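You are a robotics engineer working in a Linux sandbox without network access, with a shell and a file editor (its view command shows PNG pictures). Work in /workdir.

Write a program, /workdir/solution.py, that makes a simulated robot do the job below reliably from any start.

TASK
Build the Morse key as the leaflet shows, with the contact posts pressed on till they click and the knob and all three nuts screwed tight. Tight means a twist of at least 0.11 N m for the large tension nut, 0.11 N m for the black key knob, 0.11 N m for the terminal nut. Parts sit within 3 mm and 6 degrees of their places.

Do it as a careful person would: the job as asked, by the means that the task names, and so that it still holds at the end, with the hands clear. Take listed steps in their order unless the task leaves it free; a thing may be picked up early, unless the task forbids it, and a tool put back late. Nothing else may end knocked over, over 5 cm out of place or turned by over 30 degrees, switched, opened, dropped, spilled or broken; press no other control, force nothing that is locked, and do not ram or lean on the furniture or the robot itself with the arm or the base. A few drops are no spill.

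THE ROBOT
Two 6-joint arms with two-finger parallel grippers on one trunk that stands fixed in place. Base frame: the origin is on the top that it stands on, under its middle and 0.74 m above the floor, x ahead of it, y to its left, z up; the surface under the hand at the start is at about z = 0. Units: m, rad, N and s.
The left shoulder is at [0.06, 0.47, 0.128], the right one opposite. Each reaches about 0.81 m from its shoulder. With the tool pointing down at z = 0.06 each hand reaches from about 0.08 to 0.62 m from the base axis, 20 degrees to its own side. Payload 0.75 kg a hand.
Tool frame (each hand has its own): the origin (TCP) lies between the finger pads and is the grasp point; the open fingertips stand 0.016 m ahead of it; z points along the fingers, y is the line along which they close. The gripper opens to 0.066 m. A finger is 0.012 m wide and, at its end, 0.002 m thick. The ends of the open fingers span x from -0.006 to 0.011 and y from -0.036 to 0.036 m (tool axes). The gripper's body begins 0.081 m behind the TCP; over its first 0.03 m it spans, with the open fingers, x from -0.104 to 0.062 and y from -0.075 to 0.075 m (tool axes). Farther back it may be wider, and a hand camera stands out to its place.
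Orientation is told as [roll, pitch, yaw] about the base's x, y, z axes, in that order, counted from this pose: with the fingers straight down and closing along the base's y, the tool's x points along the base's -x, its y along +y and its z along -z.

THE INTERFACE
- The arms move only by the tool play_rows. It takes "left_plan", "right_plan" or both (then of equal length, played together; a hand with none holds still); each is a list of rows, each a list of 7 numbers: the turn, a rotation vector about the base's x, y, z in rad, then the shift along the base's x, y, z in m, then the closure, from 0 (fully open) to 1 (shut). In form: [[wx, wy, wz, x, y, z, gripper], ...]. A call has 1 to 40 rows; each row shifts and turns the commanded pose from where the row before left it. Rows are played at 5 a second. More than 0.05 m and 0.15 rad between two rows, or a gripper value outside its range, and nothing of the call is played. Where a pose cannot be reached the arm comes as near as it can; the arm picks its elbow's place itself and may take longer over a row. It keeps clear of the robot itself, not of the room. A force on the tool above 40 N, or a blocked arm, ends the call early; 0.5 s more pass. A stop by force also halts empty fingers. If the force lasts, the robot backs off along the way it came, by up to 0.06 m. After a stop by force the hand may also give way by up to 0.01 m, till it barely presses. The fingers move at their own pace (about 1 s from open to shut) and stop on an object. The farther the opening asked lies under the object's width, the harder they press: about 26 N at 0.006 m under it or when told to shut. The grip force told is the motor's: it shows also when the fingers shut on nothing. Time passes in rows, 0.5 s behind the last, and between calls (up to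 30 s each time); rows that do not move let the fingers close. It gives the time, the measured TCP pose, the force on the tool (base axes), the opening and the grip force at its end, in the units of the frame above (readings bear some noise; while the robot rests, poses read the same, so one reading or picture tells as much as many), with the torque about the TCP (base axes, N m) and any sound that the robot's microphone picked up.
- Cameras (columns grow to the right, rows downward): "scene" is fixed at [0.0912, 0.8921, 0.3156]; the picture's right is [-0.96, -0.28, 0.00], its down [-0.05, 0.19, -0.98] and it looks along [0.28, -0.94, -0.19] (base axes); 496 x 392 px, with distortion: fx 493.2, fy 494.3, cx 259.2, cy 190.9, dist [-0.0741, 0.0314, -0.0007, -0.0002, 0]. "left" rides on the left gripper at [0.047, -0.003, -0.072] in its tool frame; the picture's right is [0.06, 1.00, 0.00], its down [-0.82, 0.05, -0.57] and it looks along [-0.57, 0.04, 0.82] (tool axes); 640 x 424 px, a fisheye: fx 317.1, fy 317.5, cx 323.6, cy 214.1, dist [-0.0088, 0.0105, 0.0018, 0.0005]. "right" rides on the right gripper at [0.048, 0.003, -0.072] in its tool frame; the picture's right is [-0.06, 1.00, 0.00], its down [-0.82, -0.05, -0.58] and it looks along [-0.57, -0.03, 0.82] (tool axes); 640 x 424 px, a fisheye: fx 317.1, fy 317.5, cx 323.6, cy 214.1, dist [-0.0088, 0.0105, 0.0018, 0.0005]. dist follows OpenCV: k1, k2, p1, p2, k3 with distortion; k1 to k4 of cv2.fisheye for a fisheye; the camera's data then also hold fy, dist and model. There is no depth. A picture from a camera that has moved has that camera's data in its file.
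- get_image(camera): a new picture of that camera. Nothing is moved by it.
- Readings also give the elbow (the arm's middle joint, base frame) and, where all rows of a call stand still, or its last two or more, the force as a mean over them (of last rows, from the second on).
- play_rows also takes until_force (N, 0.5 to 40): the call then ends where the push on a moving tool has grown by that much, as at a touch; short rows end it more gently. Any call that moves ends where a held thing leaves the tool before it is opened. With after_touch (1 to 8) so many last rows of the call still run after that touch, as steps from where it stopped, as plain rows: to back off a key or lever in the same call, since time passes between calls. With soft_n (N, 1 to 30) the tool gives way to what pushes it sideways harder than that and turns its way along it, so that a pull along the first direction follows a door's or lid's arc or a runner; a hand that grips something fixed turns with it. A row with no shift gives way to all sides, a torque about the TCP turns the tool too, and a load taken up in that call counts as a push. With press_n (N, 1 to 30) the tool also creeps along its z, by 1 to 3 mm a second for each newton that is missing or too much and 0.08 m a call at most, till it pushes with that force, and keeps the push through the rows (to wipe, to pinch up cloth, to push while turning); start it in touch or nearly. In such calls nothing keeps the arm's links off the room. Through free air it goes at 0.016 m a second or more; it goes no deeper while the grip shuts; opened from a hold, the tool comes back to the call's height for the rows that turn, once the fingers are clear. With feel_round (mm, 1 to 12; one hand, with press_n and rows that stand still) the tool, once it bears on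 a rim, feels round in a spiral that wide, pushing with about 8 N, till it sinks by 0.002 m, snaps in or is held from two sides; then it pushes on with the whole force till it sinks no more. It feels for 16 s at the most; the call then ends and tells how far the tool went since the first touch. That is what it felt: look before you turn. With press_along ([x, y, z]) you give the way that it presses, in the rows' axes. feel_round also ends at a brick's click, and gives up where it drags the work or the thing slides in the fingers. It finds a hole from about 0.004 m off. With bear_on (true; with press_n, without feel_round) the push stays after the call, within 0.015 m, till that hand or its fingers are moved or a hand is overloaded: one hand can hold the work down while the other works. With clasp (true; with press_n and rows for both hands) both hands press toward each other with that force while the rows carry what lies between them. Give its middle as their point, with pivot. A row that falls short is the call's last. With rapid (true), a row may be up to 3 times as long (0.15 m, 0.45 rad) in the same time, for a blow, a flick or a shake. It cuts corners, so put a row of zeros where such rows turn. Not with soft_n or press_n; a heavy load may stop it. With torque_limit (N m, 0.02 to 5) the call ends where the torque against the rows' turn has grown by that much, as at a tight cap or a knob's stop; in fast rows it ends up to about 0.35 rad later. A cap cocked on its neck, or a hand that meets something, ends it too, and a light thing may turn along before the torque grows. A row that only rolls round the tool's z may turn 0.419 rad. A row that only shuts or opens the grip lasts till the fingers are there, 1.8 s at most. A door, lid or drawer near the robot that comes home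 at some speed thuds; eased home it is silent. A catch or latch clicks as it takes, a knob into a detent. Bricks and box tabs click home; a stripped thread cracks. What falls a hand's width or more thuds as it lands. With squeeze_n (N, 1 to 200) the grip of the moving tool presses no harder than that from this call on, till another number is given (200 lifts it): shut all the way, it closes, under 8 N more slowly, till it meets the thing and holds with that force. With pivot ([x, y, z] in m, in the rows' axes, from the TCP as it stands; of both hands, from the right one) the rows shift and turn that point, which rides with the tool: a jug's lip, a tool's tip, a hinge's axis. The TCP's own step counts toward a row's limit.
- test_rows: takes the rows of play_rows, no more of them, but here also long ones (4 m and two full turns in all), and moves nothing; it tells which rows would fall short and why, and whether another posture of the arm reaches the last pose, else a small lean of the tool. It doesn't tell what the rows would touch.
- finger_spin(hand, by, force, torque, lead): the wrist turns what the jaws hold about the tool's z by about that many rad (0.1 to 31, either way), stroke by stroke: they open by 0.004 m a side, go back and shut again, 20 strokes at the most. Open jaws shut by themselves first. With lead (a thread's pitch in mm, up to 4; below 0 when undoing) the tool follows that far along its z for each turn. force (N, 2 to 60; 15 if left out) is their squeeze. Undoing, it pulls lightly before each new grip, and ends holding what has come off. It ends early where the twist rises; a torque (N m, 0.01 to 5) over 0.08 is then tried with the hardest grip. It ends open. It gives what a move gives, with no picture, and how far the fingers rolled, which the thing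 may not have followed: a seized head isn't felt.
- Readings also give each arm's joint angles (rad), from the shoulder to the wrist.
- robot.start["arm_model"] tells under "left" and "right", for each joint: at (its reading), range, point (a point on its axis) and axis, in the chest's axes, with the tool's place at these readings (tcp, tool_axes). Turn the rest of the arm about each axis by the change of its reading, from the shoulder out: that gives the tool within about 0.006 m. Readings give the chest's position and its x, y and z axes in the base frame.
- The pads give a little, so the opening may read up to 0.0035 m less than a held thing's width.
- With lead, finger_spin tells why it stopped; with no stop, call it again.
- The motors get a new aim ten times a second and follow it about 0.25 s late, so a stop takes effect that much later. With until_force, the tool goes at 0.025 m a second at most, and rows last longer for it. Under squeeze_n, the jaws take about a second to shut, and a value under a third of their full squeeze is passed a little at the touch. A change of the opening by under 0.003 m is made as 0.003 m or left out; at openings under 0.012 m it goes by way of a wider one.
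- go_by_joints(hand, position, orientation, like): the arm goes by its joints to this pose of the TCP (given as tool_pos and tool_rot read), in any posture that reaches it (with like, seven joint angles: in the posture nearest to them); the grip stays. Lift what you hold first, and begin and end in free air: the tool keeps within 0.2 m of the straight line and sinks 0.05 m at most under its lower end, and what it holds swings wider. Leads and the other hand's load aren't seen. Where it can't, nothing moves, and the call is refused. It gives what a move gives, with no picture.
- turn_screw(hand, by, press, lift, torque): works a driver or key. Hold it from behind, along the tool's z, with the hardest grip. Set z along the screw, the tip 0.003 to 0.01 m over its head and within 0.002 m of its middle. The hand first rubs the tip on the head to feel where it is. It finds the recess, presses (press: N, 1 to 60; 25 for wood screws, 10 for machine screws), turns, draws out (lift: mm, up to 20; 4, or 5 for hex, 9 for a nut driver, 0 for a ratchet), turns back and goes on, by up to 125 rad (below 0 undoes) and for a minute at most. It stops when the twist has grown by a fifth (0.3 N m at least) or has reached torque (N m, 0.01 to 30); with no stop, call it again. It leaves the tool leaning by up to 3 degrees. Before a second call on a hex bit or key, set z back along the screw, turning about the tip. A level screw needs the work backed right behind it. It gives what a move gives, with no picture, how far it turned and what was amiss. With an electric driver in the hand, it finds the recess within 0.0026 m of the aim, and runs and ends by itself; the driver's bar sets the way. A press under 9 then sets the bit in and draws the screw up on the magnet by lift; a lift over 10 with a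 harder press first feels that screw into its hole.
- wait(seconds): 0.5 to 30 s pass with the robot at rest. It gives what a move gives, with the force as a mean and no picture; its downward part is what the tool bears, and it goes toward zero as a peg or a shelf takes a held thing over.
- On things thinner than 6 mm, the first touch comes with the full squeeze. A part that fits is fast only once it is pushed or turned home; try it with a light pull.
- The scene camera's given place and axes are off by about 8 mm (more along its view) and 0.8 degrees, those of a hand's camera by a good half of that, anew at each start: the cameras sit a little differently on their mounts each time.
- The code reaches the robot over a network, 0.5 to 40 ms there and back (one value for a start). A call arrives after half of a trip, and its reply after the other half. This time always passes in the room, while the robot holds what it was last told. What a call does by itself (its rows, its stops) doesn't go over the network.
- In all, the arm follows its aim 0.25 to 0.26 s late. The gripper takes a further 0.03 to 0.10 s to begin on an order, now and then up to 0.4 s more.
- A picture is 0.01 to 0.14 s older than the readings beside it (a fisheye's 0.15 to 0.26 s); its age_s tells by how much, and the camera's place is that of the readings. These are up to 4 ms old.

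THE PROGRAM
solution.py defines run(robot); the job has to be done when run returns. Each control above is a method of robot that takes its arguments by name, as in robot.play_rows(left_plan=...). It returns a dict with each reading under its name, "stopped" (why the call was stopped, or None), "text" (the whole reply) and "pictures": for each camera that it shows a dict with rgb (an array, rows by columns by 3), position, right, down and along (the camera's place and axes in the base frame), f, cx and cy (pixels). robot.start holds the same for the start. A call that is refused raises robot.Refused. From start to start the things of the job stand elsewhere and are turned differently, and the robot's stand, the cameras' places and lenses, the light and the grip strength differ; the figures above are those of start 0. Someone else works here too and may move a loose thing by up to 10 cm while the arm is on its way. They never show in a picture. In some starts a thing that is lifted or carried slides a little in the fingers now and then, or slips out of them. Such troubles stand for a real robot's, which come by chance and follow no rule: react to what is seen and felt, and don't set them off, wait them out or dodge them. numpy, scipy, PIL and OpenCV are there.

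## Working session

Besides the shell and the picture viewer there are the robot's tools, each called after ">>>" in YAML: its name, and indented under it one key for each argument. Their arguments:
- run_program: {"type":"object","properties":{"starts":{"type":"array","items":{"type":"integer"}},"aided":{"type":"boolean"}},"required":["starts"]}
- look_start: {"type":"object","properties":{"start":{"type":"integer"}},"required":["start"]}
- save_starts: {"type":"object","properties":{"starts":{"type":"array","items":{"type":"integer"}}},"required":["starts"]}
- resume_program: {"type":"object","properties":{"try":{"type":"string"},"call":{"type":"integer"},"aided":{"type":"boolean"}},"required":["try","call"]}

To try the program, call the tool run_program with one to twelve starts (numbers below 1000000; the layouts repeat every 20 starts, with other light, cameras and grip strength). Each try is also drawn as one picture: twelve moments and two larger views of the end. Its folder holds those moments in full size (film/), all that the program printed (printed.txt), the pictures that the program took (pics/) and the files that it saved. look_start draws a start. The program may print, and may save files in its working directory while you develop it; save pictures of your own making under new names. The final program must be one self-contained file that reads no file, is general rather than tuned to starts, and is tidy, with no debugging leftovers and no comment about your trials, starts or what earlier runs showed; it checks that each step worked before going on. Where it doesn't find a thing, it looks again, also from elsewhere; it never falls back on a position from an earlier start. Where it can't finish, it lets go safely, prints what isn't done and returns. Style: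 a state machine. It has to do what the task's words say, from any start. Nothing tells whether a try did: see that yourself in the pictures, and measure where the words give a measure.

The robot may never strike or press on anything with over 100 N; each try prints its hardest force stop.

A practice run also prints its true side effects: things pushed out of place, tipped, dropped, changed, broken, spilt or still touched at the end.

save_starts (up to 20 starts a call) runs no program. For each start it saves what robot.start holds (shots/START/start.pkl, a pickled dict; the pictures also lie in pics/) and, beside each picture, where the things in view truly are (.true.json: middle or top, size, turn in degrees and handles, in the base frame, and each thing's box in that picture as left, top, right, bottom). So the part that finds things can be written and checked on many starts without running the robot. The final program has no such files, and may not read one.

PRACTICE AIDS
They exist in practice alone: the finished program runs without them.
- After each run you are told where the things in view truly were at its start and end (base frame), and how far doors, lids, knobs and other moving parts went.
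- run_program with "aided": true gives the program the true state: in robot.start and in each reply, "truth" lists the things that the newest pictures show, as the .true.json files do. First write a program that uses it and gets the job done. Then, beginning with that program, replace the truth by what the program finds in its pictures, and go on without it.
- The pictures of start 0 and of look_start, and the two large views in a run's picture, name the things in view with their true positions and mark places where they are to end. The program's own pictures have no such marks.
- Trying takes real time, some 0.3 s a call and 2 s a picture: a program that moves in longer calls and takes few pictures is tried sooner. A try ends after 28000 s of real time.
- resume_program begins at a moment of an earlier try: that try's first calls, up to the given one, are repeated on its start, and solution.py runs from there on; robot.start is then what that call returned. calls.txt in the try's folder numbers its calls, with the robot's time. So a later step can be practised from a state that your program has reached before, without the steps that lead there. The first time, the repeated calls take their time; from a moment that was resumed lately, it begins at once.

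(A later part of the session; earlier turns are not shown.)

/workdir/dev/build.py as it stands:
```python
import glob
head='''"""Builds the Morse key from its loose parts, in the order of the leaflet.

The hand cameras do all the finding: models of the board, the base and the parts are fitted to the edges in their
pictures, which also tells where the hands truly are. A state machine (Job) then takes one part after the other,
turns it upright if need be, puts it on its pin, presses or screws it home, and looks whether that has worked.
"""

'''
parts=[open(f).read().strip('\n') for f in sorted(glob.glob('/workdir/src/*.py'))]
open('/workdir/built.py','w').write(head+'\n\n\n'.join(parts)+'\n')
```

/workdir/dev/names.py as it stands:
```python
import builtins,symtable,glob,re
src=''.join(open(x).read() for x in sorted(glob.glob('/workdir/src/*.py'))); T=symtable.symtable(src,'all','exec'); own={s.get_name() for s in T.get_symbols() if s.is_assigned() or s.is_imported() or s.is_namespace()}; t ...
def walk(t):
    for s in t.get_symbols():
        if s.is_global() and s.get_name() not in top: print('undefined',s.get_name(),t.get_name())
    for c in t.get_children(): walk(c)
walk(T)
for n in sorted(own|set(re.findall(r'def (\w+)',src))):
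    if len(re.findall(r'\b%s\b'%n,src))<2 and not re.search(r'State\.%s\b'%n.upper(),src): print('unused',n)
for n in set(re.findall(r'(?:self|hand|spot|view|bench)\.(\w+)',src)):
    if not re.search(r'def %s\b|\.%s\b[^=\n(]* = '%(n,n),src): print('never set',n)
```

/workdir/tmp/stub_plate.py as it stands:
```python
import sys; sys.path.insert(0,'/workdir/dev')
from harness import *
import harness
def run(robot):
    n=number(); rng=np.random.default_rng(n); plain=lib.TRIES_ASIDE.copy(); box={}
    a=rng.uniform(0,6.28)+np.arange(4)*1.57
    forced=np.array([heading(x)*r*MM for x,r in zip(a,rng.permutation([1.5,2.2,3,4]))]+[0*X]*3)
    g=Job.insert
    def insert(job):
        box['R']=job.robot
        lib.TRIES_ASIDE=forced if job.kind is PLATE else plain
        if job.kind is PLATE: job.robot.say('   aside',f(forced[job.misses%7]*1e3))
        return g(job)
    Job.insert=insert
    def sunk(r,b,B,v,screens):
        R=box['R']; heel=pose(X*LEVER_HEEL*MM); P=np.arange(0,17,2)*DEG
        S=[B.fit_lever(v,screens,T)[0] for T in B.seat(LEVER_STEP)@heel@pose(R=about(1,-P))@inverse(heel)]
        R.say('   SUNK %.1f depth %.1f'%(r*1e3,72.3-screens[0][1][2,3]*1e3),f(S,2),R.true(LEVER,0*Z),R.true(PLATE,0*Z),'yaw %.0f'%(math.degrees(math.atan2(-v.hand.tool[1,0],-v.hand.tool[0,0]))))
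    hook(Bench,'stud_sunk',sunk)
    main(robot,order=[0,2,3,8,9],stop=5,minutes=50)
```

```bash
cd /workdir && python dev/build.py && python dev/names.py; cat dev/lib.py | head -20; cp tmp/stub_plate.py solution.py; rm -f tmp/halt
```

```text
unused run
never set SIZE
never set CORNER
"""Loads all src modules into one namespace (as the built solution has them)."""
import glob,os
os.environ.setdefault('OPENBLAS_NUM_THREADS','1')
for _f in sorted(glob.glob('/workdir/src/*.py')):
    exec(compile(open(_f).read(),_f,'exec'),globals())
import os
np.set_printoptions(precision=2,suppress=True,linewidth=200)
def draw(view,items,scale=2,crop=None,rot=False):
    """items: (shape, pose in camera frame[, colour])"""
    im=cv2.resize(view.rgb,None,fx=scale,fy=scale,interpolation=cv2.INTER_CUBIC)
    for it in items:
        sh,L=it[:2]; col=it[2] if len(it)>2 else (255,0,255)
        idx=sh.seen_from(inverse(L)[:3,3]); uv=view.pixels(apply(L,sh.edges[idx,0]))
        for u in uv[view.shows(uv)]:
            cv2.circle(im,tuple(np.round(((u+0.5)*scale-0.5)*8).astype(int)),7,col,-1,cv2.LINE_AA,3)
    if crop is not None:
        c,w=crop; im=cv2.getRectSubPix(im,(int(2*w*scale),)*2,tuple(float(x) for x in (np.array(c)+0.5)*scale))
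    return im[::-1,::-1].copy() if rot else im
def look_at(view,c,half,n,up=Z,T=None):
    """pinhole crop centred on world point c; half-width in m at that point"""
```

>>> run_program:
  starts: [49,123,41,44,52,53,55,56,59,60,67,70]
  aided: true

```text
start 49: the program ran to its end; ended at 405 s after 275 calls; force stops 0; side effects: none; picture: runs/036_start49/film.png
truly, at the start (base frame, m): brass bearing cradle middle [0.433, 0.095, 0.027], turned 84.0 degrees; coil spring middle [0.352, 0.012, 0.02], turned 6.0 degrees; brass key lever middle [0.366, -0.249, 0.022], turned 110.0 degrees; white bush middle [0.445, 0.197, 0.004], turned -160.0 degrees; brown finger plate middle [0.43, -0.36, 0.02], turned -90.0 degrees; green collar middle [0.238, 0.104, 0.015], turned -153.0 degrees; red collar middle [0.247, -0.269, 0.015], turned -64.0 degrees; contact post middle [0.5, -0.194, 0.017], turned 162.0 degrees; contact post middle [0.497, -0.012, 0.017], turned -86.0 degrees; large tension nut middle [0.244, -0.126, 0.017], turned 74.0 degrees; black key knob middle [0.448, -0.411, 0.024], turned 115.0 degrees; terminal nut middle [0.491, 0.128, 0.017], turned -140.0 degrees; terminal nut middle [0.237, -0.017, 0.017], turned 73.0 degrees; morse key base middle [0.37, -0.12, 0.043], turned -90.0 degrees; beige job board middle [0.37, -0.12, 0.012], turned -90.0 degrees; duster middle [0.352, 0.351, 0.018], its own corners [[0.282, 0.326, 0.001], [0.23, 0.378, 0.007], [0.5, 0.357, 0.001], [0.378, 0.236, 0.001]], 28% lying open
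truly, at the end (base frame, m): brass bearing cradle middle [0.383, -0.12, 0.045], turned -89.0 degrees; coil spring middle [0.355, -0.12, 0.038], turned -46.0 degrees; brass key lever middle [0.362, -0.121, 0.06], turned -89.0 degrees; white bush middle [0.445, 0.197, 0.004], turned -160.0 degrees; brown finger plate middle [0.3, -0.122, 0.06], turned -134.0 degrees; green collar middle [0.238, 0.104, 0.015], turned -153.0 degrees; red collar middle [0.247, -0.269, 0.015], turned -64.0 degrees; contact post middle [0.327, -0.12, 0.038], turned -69.0 degrees; contact post middle [0.421, -0.012, 0.017], turned -153.0 degrees; large tension nut middle [0.244, -0.126, 0.017], turned 74.0 degrees; black key knob middle [0.448, -0.411, 0.024], turned 115.0 degrees; terminal nut middle [0.491, 0.128, 0.017], turned -140.0 degrees; terminal nut middle [0.237, -0.017, 0.017], turned 73.0 degrees; morse key base middle [0.369, -0.12, 0.043], turned -90.0 degrees; beige job board middle [0.37, -0.12, 0.012], turned -90.0 degrees; duster middle [0.352, 0.351, 0.018], its own corners [[0.282, 0.326, 0.001], [0.23, 0.378, 0.007], [0.5, 0.357, 0.001], [0.378, 0.236, 0.001]], 28% lying open
Setback: the brown finger plate did not go onto its pin.
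Setback: the brown finger plate did not go onto its pin.
Setback: the brown finger plate did not go onto its pin.
halt done 5 CHOOSE sim 405 real 994 cpu 84 mem 209

start 123: the program ran to its end; ended at 379 s after 252 calls; force stops 0; side effects: none; picture: runs/036_start123/film.png
truly, at the start (base frame, m): brass bearing cradle middle [0.494, -0.047, 0.027], turned 51.0 degrees; coil spring middle [0.344, -0.171, 0.02], turned 153.0 degrees; brass key lever middle [0.362, -0.245, 0.03], turned -90.0 degrees; white bush middle [0.465, 0.181, 0.014], turned -20.0 degrees; brown finger plate middle [0.43, -0.31, 0.02], turned -90.0 degrees; green collar middle [0.47, 0.241, 0.007], turned 1.0 degrees; red collar middle [0.269, -0.235, 0.015], turned -69.0 degrees; contact post middle [0.486, -0.099, 0.017], turned 67.0 degrees; contact post middle [0.489, -0.189, 0.017], turned -121.0 degrees; large tension nut middle [0.38, -0.175, 0.017], turned -90.0 degrees; black key knob middle [0.34, -0.31, 0.024], turned -90.0 degrees; terminal nut middle [0.301, 0.073, 0.017], turned -54.0 degrees; terminal nut middle [0.236, -0.015, 0.017], turned 100.0 degrees; morse key base middle [0.37, -0.07, 0.043], turned -90.0 degrees; beige job board middle [0.37, -0.07, 0.012], turned -90.0 degrees; duster middle [0.352, 0.401, 0.018], its own corners [[0.282, 0.376, 0.001], [0.23, 0.428, 0.007], [0.5, 0.406, 0.001], [0.378, 0.286, 0.001]], 28% lying open
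truly, at the end (base frame, m): brass bearing cradle middle [0.383, -0.07, 0.045], turned 90.0 degrees; coil spring middle [0.356, -0.069, 0.038], turned 131.0 degrees; brass key lever middle [0.362, -0.071, 0.06], turned -88.0 degrees; white bush middle [0.465, 0.181, 0.014], turned -20.0 degrees; brown finger plate middle [0.3, -0.073, 0.06], turned -107.0 degrees; green collar middle [0.47, 0.241, 0.007], turned 1.0 degrees; red collar middle [0.269, -0.235, 0.015], turned -69.0 degrees; contact post middle [0.328, -0.07, 0.038], turned -110.0 degrees; contact post middle [0.489, -0.189, 0.017], turned -121.0 degrees; large tension nut middle [0.38, -0.175, 0.017], turned -90.0 degrees; black key knob middle [0.34, -0.31, 0.024], turned -90.0 degrees; terminal nut middle [0.301, 0.073, 0.017], turned -54.0 degrees; terminal nut middle [0.236, -0.015, 0.017], turned 100.0 degrees; morse key base middle [0.37, -0.07, 0.043], turned -90.0 degrees; beige job board middle [0.37, -0.07, 0.012], turned -90.0 degrees; duster middle [0.352, 0.401, 0.018], its own corners [[0.282, 0.376, 0.001], [0.23, 0.428, 0.007], [0.5, 0.406, 0.001], [0.378, 0.286, 0.001]], 28% lying open
halt done 5 CHOOSE sim 379 real 741 cpu 60 mem 210

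start 41: the program ran to its end; ended at 329 s after 211 calls; force stops 0; side effects: none; picture: runs/036_start41/film.png
truly, at the start (base frame, m): brass bearing cradle middle [0.438, 0.136, 0.027], turned 74.0 degrees; coil spring middle [0.297, -0.236, 0.02], turned 11.0 degrees; brass key lever middle [0.388, -0.361, 0.022], turned -32.0 degrees; white bush middle [0.165, -0.109, 0.007], turned 104.0 degrees; brown finger plate middle [0.38, -0.31, 0.02], turned -90.0 degrees; green collar middle [0.398, 0.213, 0.015], turned -169.0 degrees; red collar middle [0.199, -0.28, 0.015], turned -31.0 degrees; contact post middle [0.433, -0.002, 0.017], turned -95.0 degrees; contact post middle [0.472, 0.018, 0.007], turned -135.0 degrees; large tension nut middle [0.292, -0.185, 0.017], turned 28.0 degrees; black key knob middle [0.29, -0.31, 0.024], turned -90.0 degrees; terminal nut middle [0.193, -0.031, 0.017], turned -147.0 degrees; terminal nut middle [0.217, 0.188, 0.017], turned 117.0 degrees; morse key base middle [0.32, -0.07, 0.043], turned -90.0 degrees; beige job board middle [0.32, -0.07, 0.012], turned -90.0 degrees; morse key leaflet middle [0.589, -0.074, 0.133], turned -90.0 degrees
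truly, at the end (base frame, m): brass bearing cradle middle [0.334, -0.07, 0.045], turned -90.0 degrees; coil spring middle [0.305, -0.07, 0.038], turned -16.0 degrees; brass key lever middle [0.312, -0.07, 0.06], turned -90.0 degrees; white bush middle [0.165, -0.109, 0.007], turned 104.0 degrees; brown finger plate middle [0.25, -0.069, 0.06], turned -122.0 degrees; green collar middle [0.398, 0.213, 0.015], turned -169.0 degrees; red collar middle [0.199, -0.28, 0.015], turned -31.0 degrees; contact post middle [0.278, -0.07, 0.038], turned 97.0 degrees; contact post middle [0.472, 0.018, 0.007], turned -135.0 degrees; large tension nut middle [0.292, -0.185, 0.017], turned 28.0 degrees; black key knob middle [0.29, -0.31, 0.024], turned -90.0 degrees; terminal nut middle [0.193, -0.031, 0.017], turned -147.0 degrees; terminal nut middle [0.217, 0.188, 0.017], turned 117.0 degrees; morse key base middle [0.32, -0.07, 0.043], turned -90.0 degrees; beige job board middle [0.32, -0.07, 0.012], turned -90.0 degrees; duster middle [0.302, 0.401, 0.018], its own corners [[0.232, 0.376, 0.001], [0.18, 0.428, 0.007], [0.45, 0.406, 0.001], [0.328, 0.286, 0.001]], 28% lying open
halt done 5 CHOOSE sim 329 real 768 cpu 65 mem 210

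start 44: the program ran to its end; ended at 488 s after 289 calls; force stops 0; side effects: none; picture: runs/036_start44/film.png
truly, at the start (base frame, m): brass bearing cradle middle [0.455, 0.136, 0.027], turned -73.0 degrees; coil spring middle [0.297, 0.201, 0.02], turned -179.0 degrees; brass key lever middle [0.468, -0.303, 0.025], turned 163.0 degrees; white bush middle [0.334, 0.175, 0.014], turned -54.0 degrees; brown finger plate middle [0.43, -0.31, 0.02], turned -90.0 degrees; green collar middle [0.373, 0.203, 0.015], turned -178.0 degrees; red collar middle [0.302, -0.275, 0.015], turned 127.0 degrees; contact post middle [0.483, -0.032, 0.017], turned 148.0 degrees; contact post middle [0.485, -0.201, 0.017], turned 66.0 degrees; large tension nut middle [0.24, 0.049, 0.017], turned -166.0 degrees; black key knob middle [0.363, -0.211, 0.024], turned -165.0 degrees; terminal nut middle [0.249, -0.099, 0.017], turned 55.0 degrees; terminal nut middle [0.198, -0.032, 0.007], turned 124.0 degrees; morse key base middle [0.37, -0.07, 0.043], turned -90.0 degrees; beige job board middle [0.37, -0.07, 0.012], turned -90.0 degrees; duster middle [0.352, 0.401, 0.018], its own corners [[0.282, 0.376, 0.001], [0.23, 0.428, 0.007], [0.5, 0.407, 0.001], [0.378, 0.286, 0.001]], 28% lying open
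truly, at the end (base frame, m): brass bearing cradle middle [0.384, -0.07, 0.045], turned 90.0 degrees; coil spring middle [0.357, -0.071, 0.038], turned 18.0 degrees; brass key lever middle [0.361, -0.071, 0.06], turned -91.0 degrees; white bush middle [0.334, 0.175, 0.014], turned -54.0 degrees; brown finger plate middle [0.299, -0.071, 0.06], turned -121.0 degrees; green collar middle [0.373, 0.203, 0.015], turned -178.0 degrees; red collar middle [0.302, -0.275, 0.015], turned 127.0 degrees; contact post middle [0.483, -0.032, 0.017], turned 148.0 degrees; contact post middle [0.328, -0.07, 0.038], turned 90.0 degrees; large tension nut middle [0.24, 0.049, 0.017], turned -166.0 degrees; black key knob middle [0.363, -0.211, 0.024], turned -165.0 degrees; terminal nut middle [0.249, -0.099, 0.017], turned 55.0 degrees; terminal nut middle [0.198, -0.032, 0.007], turned 124.0 degrees; morse key base middle [0.37, -0.07, 0.043], turned -90.0 degrees; beige job board middle [0.37, -0.07, 0.012], turned -90.0 degrees; duster middle [0.352, 0.401, 0.018], its own corners [[0.282, 0.376, 0.001], [0.23, 0.428, 0.007], [0.5, 0.407, 0.001], [0.378, 0.286, 0.001]], 28% lying open
Setback: the brass bearing cradle was not where it had been seen.
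Setback: the brass bearing cradle was not found.
halt done 5 CHOOSE sim 488 real 956 cpu 74 mem 209

start 52: the program ran to its end; ended at 426 s after 261 calls; force stops 0; side effects: none; picture: runs/036_start52/film.png
truly, at the start (base frame, m): brass bearing cradle middle [0.494, 0.026, 0.027], turned -177.0 degrees; coil spring middle [0.335, 0.413, 0.006], turned -6.0 degrees; brass key lever middle [0.362, -0.095, 0.03], turned -90.0 degrees; white bush middle [0.321, 0.286, 0.014], turned 126.0 degrees; brown finger plate middle [0.43, -0.16, 0.02], turned -90.0 degrees; green collar middle [0.422, 0.392, 0.007], turned 139.0 degrees; red collar middle [0.271, -0.064, 0.015], turned -4.0 degrees; contact post middle [0.407, 0.192, 0.017], turned 0.0 degrees; contact post middle [0.446, 0.155, 0.017], turned -43.0 degrees; large tension nut middle [0.502, -0.166, 0.017], turned -90.0 degrees; black key knob middle [0.534, -0.237, 0.014], turned 7.0 degrees; terminal nut middle [0.286, 0.276, 0.017], turned -160.0 degrees; terminal nut middle [0.232, 0.269, 0.017], turned 165.0 degrees; morse key base middle [0.37, 0.08, 0.043], turned -90.0 degrees; beige job board middle [0.37, 0.08, 0.012], turned -90.0 degrees; morse key leaflet middle [0.635, 0.08, 0.133], turned -90.0 degrees
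truly, at the end (base frame, m): brass bearing cradle middle [0.384, 0.08, 0.045], turned -90.0 degrees; coil spring middle [0.355, 0.081, 0.038], turned 113.0 degrees; brass key lever middle [0.362, 0.081, 0.06], turned -89.0 degrees; white bush middle [0.321, 0.286, 0.014], turned 126.0 degrees; brown finger plate middle [0.301, 0.08, 0.06], turned -92.0 degrees; red collar middle [0.271, -0.064, 0.015], turned -4.0 degrees; contact post middle [0.328, 0.08, 0.038], turned -91.0 degrees; contact post middle [0.45, 0.214, 0.017], turned -151.0 degrees; large tension nut middle [0.502, -0.166, 0.017], turned -90.0 degrees; black key knob middle [0.534, -0.237, 0.014], turned 7.0 degrees; terminal nut middle [0.286, 0.276, 0.017], turned -160.0 degrees; terminal nut middle [0.232, 0.269, 0.017], turned 165.0 degrees; morse key base middle [0.37, 0.08, 0.043], turned -90.0 degrees; beige job board middle [0.37, 0.08, 0.012], turned -90.0 degrees; duster middle [0.352, 0.551, 0.018], its own corners [[0.282, 0.526, 0.001], [0.23, 0.578, 0.007], [0.5, 0.557, 0.001], [0.378, 0.436, 0.001]], 28% lying open; morse key leaflet middle [0.635, 0.08, 0.133], turned -90.0 degrees
Setback: the brown finger plate did not go onto its pin.
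Setback: the brown finger plate did not go onto its pin.
halt done 5 CHOOSE sim 426 real 890 cpu 62 mem 211

start 53: the program ran to its end; ended at 355 s after 228 calls; force stops 0; side effects: none; picture: runs/036_start53/film.png
truly, at the start (base frame, m): brass bearing cradle middle [0.372, 0.209, 0.027], turned -11.0 degrees; coil spring middle [0.293, -0.055, 0.02], turned -20.0 degrees; brass key lever middle [0.285, -0.104, 0.022], turned 87.0 degrees; white bush middle [0.315, 0.278, 0.014], turned 141.0 degrees; brown finger plate middle [0.38, -0.21, 0.02], turned -90.0 degrees; green collar middle [0.205, 0.194, 0.015], turned 173.0 degrees; red collar middle [0.17, -0.072, 0.005], turned 35.0 degrees; contact post middle [0.368, -0.045, 0.017], turned -56.0 degrees; contact post middle [0.472, 0.176, 0.01], turned -4.0 degrees; large tension nut middle [0.283, -0.23, 0.017], turned 85.0 degrees; black key knob middle [0.445, -0.231, 0.024], turned 156.0 degrees; terminal nut middle [0.191, 0.054, 0.017], turned 176.0 degrees; terminal nut middle [0.218, 0.095, 0.017], turned 69.0 degrees; morse key base middle [0.32, 0.03, 0.043], turned -90.0 degrees; beige job board middle [0.32, 0.03, 0.012], turned -90.0 degrees; morse key leaflet middle [0.592, 0.05, 0.133], turned -90.0 degrees
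truly, at the end (base frame, m): brass bearing cradle middle [0.334, 0.03, 0.045], turned 89.0 degrees; coil spring middle [0.305, 0.031, 0.038], turned 31.0 degrees; brass key lever middle [0.312, 0.031, 0.06], turned -93.0 degrees; white bush middle [0.315, 0.278, 0.014], turned 141.0 degrees; brown finger plate middle [0.25, 0.034, 0.06], turned -128.0 degrees; green collar middle [0.205, 0.194, 0.015], turned 173.0 degrees; red collar middle [0.17, -0.072, 0.005], turned 35.0 degrees; contact post middle [0.278, 0.03, 0.038], turned 63.0 degrees; contact post middle [0.472, 0.176, 0.01], turned -4.0 degrees; large tension nut middle [0.283, -0.23, 0.017], turned 85.0 degrees; black key knob middle [0.445, -0.231, 0.024], turned 156.0 degrees; terminal nut middle [0.191, 0.054, 0.017], turned 176.0 degrees; terminal nut middle [0.218, 0.095, 0.017], turned 69.0 degrees; morse key base middle [0.32, 0.03, 0.043], turned -90.0 degrees; beige job board middle [0.32, 0.03, 0.012], turned -90.0 degrees; duster middle [0.302, 0.501, 0.018], its own corners [[0.232, 0.476, 0.001], [0.18, 0.528, 0.007], [0.45, 0.507, 0.001], [0.328, 0.386, 0.001]], 28% lying open
Setback: the brown finger plate did not go onto its pin.
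halt done 5 CHOOSE sim 355 real 803 cpu 60 mem 210

start 55: the program ran to its end; ended at 329 s after 224 calls; force stops 0; side effects: none; picture: runs/036_start55/film.png
truly, at the start (base frame, m): brass bearing cradle middle [0.367, 0.133, 0.027], turned 29.0 degrees; coil spring middle [0.204, 0.075, 0.02], turned -48.0 degrees; brass key lever middle [0.312, -0.245, 0.03], turned -90.0 degrees; white bush middle [0.257, 0.209, 0.014], turned 107.0 degrees; brown finger plate middle [0.38, -0.31, 0.02], turned -90.0 degrees; green collar middle [0.309, 0.191, 0.015], turned 50.0 degrees; red collar middle [0.207, -0.214, 0.015], turned 59.0 degrees; contact post middle [0.436, -0.154, 0.017], turned 126.0 degrees; contact post middle [0.452, -0.068, 0.017], turned 159.0 degrees; large tension nut middle [0.267, -0.186, 0.017], turned 33.0 degrees; black key knob middle [0.44, -0.344, 0.024], turned 23.0 degrees; terminal nut middle [0.209, 0.156, 0.017], turned -118.0 degrees; terminal nut middle [0.377, 0.256, 0.007], turned -68.0 degrees; morse key base middle [0.32, -0.07, 0.043], turned -90.0 degrees; beige job board middle [0.32, -0.07, 0.012], turned -90.0 degrees; morse key leaflet middle [0.601, -0.101, 0.133], turned -90.0 degrees
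truly, at the end (base frame, m): brass bearing cradle middle [0.334, -0.07, 0.045], turned -90.0 degrees; coil spring middle [0.305, -0.069, 0.038], turned -90.0 degrees; brass key lever middle [0.312, -0.069, 0.06], turned -91.0 degrees; white bush middle [0.257, 0.209, 0.014], turned 107.0 degrees; brown finger plate middle [0.25, -0.068, 0.06], turned -120.0 degrees; green collar middle [0.309, 0.191, 0.015], turned 50.0 degrees; red collar middle [0.207, -0.214, 0.015], turned 59.0 degrees; contact post middle [0.278, -0.07, 0.038], turned -68.0 degrees; contact post middle [0.452, -0.068, 0.017], turned 159.0 degrees; large tension nut middle [0.215, -0.154, 0.017], turned 33.0 degrees; black key knob middle [0.44, -0.344, 0.024], turned 23.0 degrees; terminal nut middle [0.209, 0.156, 0.017], turned -118.0 degrees; terminal nut middle [0.377, 0.256, 0.007], turned -68.0 degrees; morse key base middle [0.32, -0.07, 0.043], turned -90.0 degrees; beige job board middle [0.32, -0.07, 0.012], turned -90.0 degrees; duster middle [0.302, 0.401, 0.018], its own corners [[0.232, 0.376, 0.001], [0.18, 0.428, 0.007], [0.45, 0.406, 0.001], [0.328, 0.286, 0.001]], 28% lying open
Setback: the brown finger plate did not go onto its pin.
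halt done 5 CHOOSE sim 329 real 755 cpu 61 mem 210

start 56: the program ran to its end; ended at 407 s after 231 calls; force stops 0; side effects: none; picture: runs/036_start56/film.png
truly, at the start (base frame, m): brass bearing cradle middle [0.452, -0.155, 0.027], turned -88.0 degrees; coil spring middle [0.31, -0.219, 0.02], turned 166.0 degrees; brass key lever middle [0.271, -0.35, 0.022], turned 161.0 degrees; white bush middle [0.407, 0.211, 0.014], turned -114.0 degrees; brown finger plate middle [0.38, -0.31, 0.02], turned -90.0 degrees; green collar middle [0.223, 0.07, 0.015], turned 34.0 degrees; red collar middle [0.158, -0.264, 0.005], turned -177.0 degrees; contact post middle [0.443, -0.09, 0.017], turned 115.0 degrees; contact post middle [0.444, -0.252, 0.017], turned -178.0 degrees; large tension nut middle [0.317, 0.036, 0.017], turned 34.0 degrees; black key knob middle [0.447, -0.299, 0.024], turned 65.0 degrees; terminal nut middle [0.254, 0.189, 0.017], turned -26.0 degrees; terminal nut middle [0.259, 0.074, 0.017], turned -135.0 degrees; morse key base middle [0.32, -0.07, 0.043], turned -90.0 degrees; beige job board middle [0.32, -0.07, 0.012], turned -90.0 degrees; morse key leaflet middle [0.592, -0.168, 0.133], turned -89.0 degrees
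truly, at the end (base frame, m): brass bearing cradle middle [0.334, -0.07, 0.045], turned 90.0 degrees; coil spring middle [0.306, -0.069, 0.038], turned -171.0 degrees; brass key lever middle [0.312, -0.07, 0.06], turned -89.0 degrees; white bush middle [0.407, 0.211, 0.014], turned -114.0 degrees; brown finger plate middle [0.25, -0.071, 0.06], turned -122.0 degrees; green collar middle [0.223, 0.07, 0.015], turned 34.0 degrees; red collar middle [0.158, -0.264, 0.005], turned -177.0 degrees; contact post middle [0.278, -0.07, 0.038], turned -53.0 degrees; contact post middle [0.444, -0.252, 0.017], turned -178.0 degrees; large tension nut middle [0.317, 0.036, 0.017], turned 34.0 degrees; black key knob middle [0.447, -0.299, 0.024], turned 65.0 degrees; terminal nut middle [0.254, 0.189, 0.017], turned -26.0 degrees; terminal nut middle [0.259, 0.074, 0.017], turned -134.0 degrees; morse key base middle [0.32, -0.07, 0.043], turned -90.0 degrees; beige job board middle [0.32, -0.07, 0.012], turned -90.0 degrees; duster middle [0.302, 0.401, 0.018], its own corners [[0.232, 0.376, 0.001], [0.18, 0.428, 0.007], [0.45, 0.406, 0.001], [0.328, 0.286, 0.001]], 28% lying open
Setback: the coil spring was not found.
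halt done 5 CHOOSE sim 407 real 905 cpu 106 mem 210

start 59: the program ran to its end; ended at 1132 s after 614 calls; force stops 1, the hardest at 40 N; side effects: none; picture: runs/036_start59/film.png
truly, at the start (base frame, m): brass bearing cradle middle [0.42, 0.206, 0.027], turned -108.0 degrees; coil spring middle [0.209, 0.074, 0.02], turned 115.0 degrees; brass key lever middle [0.286, -0.1, 0.022], turned -46.0 degrees; white bush middle [0.196, 0.244, 0.014], turned 82.0 degrees; brown finger plate middle [0.38, -0.21, 0.02], turned -90.0 degrees; green collar middle [0.233, 0.293, 0.015], turned -118.0 degrees; red collar middle [0.248, -0.284, 0.007], turned -19.0 degrees; contact post middle [0.381, -0.044, 0.017], turned 113.0 degrees; contact post middle [0.339, 0.114, 0.017], turned 177.0 degrees; large tension nut middle [0.212, -0.006, 0.017], turned 10.0 degrees; black key knob middle [0.435, -0.252, 0.024], turned 179.0 degrees; terminal nut middle [0.304, 0.168, 0.017], turned 148.0 degrees; terminal nut middle [0.319, 0.266, 0.017], turned 92.0 degrees; morse key base middle [0.32, 0.03, 0.043], turned -90.0 degrees; beige job board middle [0.32, 0.03, 0.012], turned -90.0 degrees; duster middle [0.302, 0.501, 0.018], its own corners [[0.232, 0.476, 0.001], [0.18, 0.528, 0.007], [0.45, 0.507, 0.001], [0.328, 0.386, 0.001]], 28% lying open
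truly, at the end (base frame, m): brass bearing cradle middle [0.334, 0.029, 0.045], turned -90.0 degrees; coil spring middle [0.305, 0.03, 0.038], turned 176.0 degrees; brass key lever middle [0.336, 0.022, 0.065], turned 53.0 degrees; white bush middle [0.196, 0.244, 0.014], turned 82.0 degrees; brown finger plate middle [0.38, -0.21, 0.02], turned -90.0 degrees; green collar middle [0.233, 0.293, 0.015], turned -118.0 degrees; red collar middle [0.248, -0.284, 0.007], turned -19.0 degrees; contact post middle [0.278, 0.029, 0.038], turned -66.0 degrees; contact post middle [0.339, 0.114, 0.017], turned 177.0 degrees; large tension nut middle [0.212, -0.006, 0.017], turned 10.0 degrees; black key knob middle [0.435, -0.252, 0.024], turned 179.0 degrees; terminal nut middle [0.304, 0.168, 0.017], turned 148.0 degrees; terminal nut middle [0.319, 0.266, 0.017], turned 92.0 degrees; duster middle [0.302, 0.501, 0.018], its own corners [[0.232, 0.476, 0.001], [0.18, 0.528, 0.007], [0.45, 0.507, 0.001], [0.328, 0.386, 0.001]], 28% lying open; morse key base middle [0.32, 0.029, 0.043], turned -90.0 degrees; beige job board middle [0.32, 0.03, 0.012], turned -90.0 degrees
Setback: the contact post slid in the fingers.
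Setback: the brass key lever slipped from the fingers.
Setback: the brass key lever did not go onto its pin.
Setback: the brass key lever did not go onto its pin.
Setback: the brass key lever did not go onto its pin.
Setback: the brass key lever did not go onto its pin.
Setback: the brass key lever was not seen on its pin.
Setback: the brass key lever could not be gripped.
Setback: the brass key lever could not be gripped.
Setback: the brass key lever could not be gripped.
Setback: the brass key lever slid in the fingers.
Setback: the brass key lever was not seen on its pin.
Setback: the brass key lever was not found.
Setback: the brass key lever was not seen on its pin.
Setback: the brass key lever was not found.
Setback: the brass key lever was not seen on its pin.
Setback: the brass key lever was not found.
Setback: the brass key lever was not seen on its pin.
Setback: the brass key lever was not found.
Setback: the brass key lever was not seen on its pin.
Setback: the brass key lever was not found.
Setback: the brass key lever was not seen on its pin.
Not done: brass key lever, brown finger plate, contact post, red collar, green collar, terminal nut, terminal nut, white bush, large tension nut, black key knob (the brass key lever was not seen on its pin).
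end done 3 END sim 1132 real 2127 cpu 214 mem 210

start 60: the program ran to its end; ended at 334 s after 215 calls; force stops 0; side effects: none; picture: runs/036_start60/film.png
truly, at the start (base frame, m): brass bearing cradle middle [0.495, 0.172, 0.027], turned -175.0 degrees; coil spring middle [0.444, 0.303, 0.02], turned -106.0 degrees; brass key lever middle [0.475, -0.275, 0.021], turned -14.0 degrees; white bush middle [0.288, 0.225, 0.014], turned -96.0 degrees; brown finger plate middle [0.43, -0.21, 0.02], turned -90.0 degrees; green collar middle [0.325, 0.31, 0.015], turned 23.0 degrees; red collar middle [0.254, -0.087, 0.015], turned -18.0 degrees; contact post middle [0.407, 0.203, 0.017], turned -119.0 degrees; contact post middle [0.533, -0.01, 0.007], turned -57.0 degrees; large tension nut middle [0.342, 0.116, 0.017], turned -87.0 degrees; black key knob middle [0.346, -0.111, 0.024], turned 8.0 degrees; terminal nut middle [0.254, 0.148, 0.017], turned 58.0 degrees; terminal nut middle [0.286, 0.304, 0.017], turned 135.0 degrees; morse key base middle [0.37, 0.03, 0.043], turned -90.0 degrees; beige job board middle [0.37, 0.03, 0.012], turned -90.0 degrees; duster middle [0.352, 0.501, 0.018], its own corners [[0.282, 0.476, 0.001], [0.23, 0.528, 0.007], [0.5, 0.507, 0.001], [0.378, 0.386, 0.001]], 28% lying open
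truly, at the end (base frame, m): brass bearing cradle middle [0.384, 0.03, 0.045], turned -90.0 degrees; coil spring middle [0.355, 0.031, 0.038], turned -94.0 degrees; brass key lever middle [0.363, 0.031, 0.06], turned -90.0 degrees; white bush middle [0.288, 0.225, 0.014], turned -96.0 degrees; brown finger plate middle [0.301, 0.031, 0.06], turned -133.0 degrees; green collar middle [0.325, 0.31, 0.015], turned 23.0 degrees; red collar middle [0.254, -0.087, 0.015], turned -18.0 degrees; contact post middle [0.328, 0.03, 0.038], turned 73.0 degrees; contact post middle [0.533, -0.01, 0.007], turned -57.0 degrees; large tension nut middle [0.342, 0.116, 0.017], turned -87.0 degrees; black key knob middle [0.346, -0.111, 0.024], turned 8.0 degrees; terminal nut middle [0.254, 0.148, 0.017], turned 58.0 degrees; terminal nut middle [0.286, 0.304, 0.017], turned 135.0 degrees; morse key base middle [0.37, 0.03, 0.043], turned -90.0 degrees; beige job board middle [0.37, 0.03, 0.012], turned -90.0 degrees; duster middle [0.352, 0.501, 0.018], its own corners [[0.282, 0.476, 0.001], [0.23, 0.528, 0.007], [0.5, 0.507, 0.001], [0.378, 0.386, 0.001]], 28% lying open
Setback: the brown finger plate did not go onto its pin.
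halt done 5 CHOOSE sim 334 real 717 cpu 53 mem 210

start 67: the program ran to its end; ended at 353 s after 244 calls; force stops 0; side effects: none; picture: runs/036_start67/film.png
truly, at the start (base frame, m): brass bearing cradle middle [0.476, 0.083, 0.027], turned 95.0 degrees; coil spring middle [0.252, -0.008, 0.02], turned 149.0 degrees; brass key lever middle [0.362, -0.145, 0.03], turned -90.0 degrees; white bush middle [0.295, 0.31, 0.014], turned 143.0 degrees; brown finger plate middle [0.43, -0.21, 0.02], turned -90.0 degrees; green collar middle [0.251, 0.277, 0.015], turned 86.0 degrees; red collar middle [0.251, -0.177, 0.015], turned 123.0 degrees; contact post middle [0.425, 0.203, 0.017], turned -40.0 degrees; contact post middle [0.504, -0.075, 0.017], turned -152.0 degrees; large tension nut middle [0.433, -0.265, 0.017], turned -128.0 degrees; black key knob middle [0.368, -0.207, 0.024], turned 177.0 degrees; terminal nut middle [0.353, 0.25, 0.017], turned -165.0 degrees; terminal nut middle [0.374, 0.285, 0.017], turned -4.0 degrees; morse key base middle [0.37, 0.03, 0.043], turned -90.0 degrees; beige job board middle [0.37, 0.03, 0.012], turned -90.0 degrees; morse key leaflet middle [0.643, 0.026, 0.133], turned -88.0 degrees
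truly, at the end (base frame, m): brass bearing cradle middle [0.384, 0.031, 0.045], turned 91.0 degrees; coil spring middle [0.356, 0.03, 0.038], turned 177.0 degrees; brass key lever middle [0.362, 0.03, 0.06], turned -88.0 degrees; white bush middle [0.295, 0.31, 0.014], turned 143.0 degrees; brown finger plate middle [0.299, 0.028, 0.06], turned -133.0 degrees; green collar middle [0.251, 0.277, 0.015], turned 86.0 degrees; red collar middle [0.251, -0.177, 0.015], turned 123.0 degrees; contact post middle [0.328, 0.03, 0.038], turned -111.0 degrees; contact post middle [0.504, -0.075, 0.017], turned -152.0 degrees; large tension nut middle [0.433, -0.265, 0.017], turned -128.0 degrees; black key knob middle [0.368, -0.207, 0.024], turned 177.0 degrees; terminal nut middle [0.353, 0.25, 0.017], turned -165.0 degrees; terminal nut middle [0.374, 0.285, 0.017], turned -4.0 degrees; morse key base middle [0.37, 0.03, 0.043], turned -90.0 degrees; beige job board middle [0.37, 0.03, 0.012], turned -90.0 degrees; duster middle [0.352, 0.501, 0.018], its own corners [[0.282, 0.476, 0.001], [0.23, 0.528, 0.007], [0.5, 0.507, 0.001], [0.378, 0.386, 0.001]], 28% lying open
Setback: the brown finger plate did not go onto its pin.
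Setback: the brown finger plate did not go onto its pin.
halt done 5 CHOOSE sim 353 real 868 cpu 74 mem 210

start 70: the program ran to its end; ended at 371 s after 234 calls; force stops 0; side effects: none; picture: runs/036_start70/film.png
truly, at the start (base frame, m): brass bearing cradle middle [0.396, 0.216, 0.027], turned -90.0 degrees; coil spring middle [0.252, 0.148, 0.02], turned -53.0 degrees; brass key lever middle [0.469, -0.28, 0.02], turned 55.0 degrees; white bush middle [0.257, 0.084, 0.014], turned -96.0 degrees; brown finger plate middle [0.43, -0.21, 0.02], turned -90.0 degrees; green collar middle [0.356, 0.112, 0.015], turned -123.0 degrees; red collar middle [0.218, -0.039, 0.007], turned 90.0 degrees; contact post middle [0.473, -0.089, 0.017], turned 134.0 degrees; contact post middle [0.474, 0.041, 0.017], turned 58.0 degrees; large tension nut middle [0.35, -0.086, 0.017], turned -117.0 degrees; black key knob middle [0.359, -0.212, 0.024], turned 120.0 degrees; terminal nut middle [0.345, 0.186, 0.017], turned 108.0 degrees; terminal nut middle [0.305, 0.309, 0.017], turned 71.0 degrees; morse key base middle [0.37, 0.03, 0.043], turned -90.0 degrees; beige job board middle [0.37, 0.03, 0.012], turned -90.0 degrees; duster middle [0.352, 0.501, 0.018], its own corners [[0.282, 0.476, 0.001], [0.23, 0.528, 0.007], [0.5, 0.507, 0.001], [0.378, 0.386, 0.001]], 28% lying open
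truly, at the end (base frame, m): brass bearing cradle middle [0.384, 0.03, 0.045], turned -90.0 degrees; coil spring middle [0.355, 0.031, 0.038], turned -22.0 degrees; brass key lever middle [0.362, 0.031, 0.06], turned -91.0 degrees; white bush middle [0.257, 0.084, 0.014], turned -96.0 degrees; brown finger plate middle [0.301, 0.032, 0.06], turned -118.0 degrees; green collar middle [0.356, 0.112, 0.015], turned -123.0 degrees; red collar middle [0.218, -0.039, 0.007], turned 90.0 degrees; contact post middle [0.473, -0.088, 0.017], turned 134.0 degrees; contact post middle [0.328, 0.03, 0.038], turned 68.0 degrees; large tension nut middle [0.35, -0.086, 0.017], turned -117.0 degrees; black key knob middle [0.359, -0.212, 0.024], turned 120.0 degrees; terminal nut middle [0.345, 0.186, 0.017], turned 108.0 degrees; terminal nut middle [0.305, 0.309, 0.017], turned 71.0 degrees; morse key base middle [0.37, 0.03, 0.043], turned -90.0 degrees; beige job board middle [0.37, 0.03, 0.012], turned -90.0 degrees; duster middle [0.352, 0.501, 0.018], its own corners [[0.282, 0.476, 0.001], [0.23, 0.528, 0.007], [0.5, 0.507, 0.001], [0.378, 0.386, 0.001]], 28% lying open
Setback: the contact post did not click.
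halt done 5 CHOOSE sim 370 real 764 cpu 52 mem 210
```

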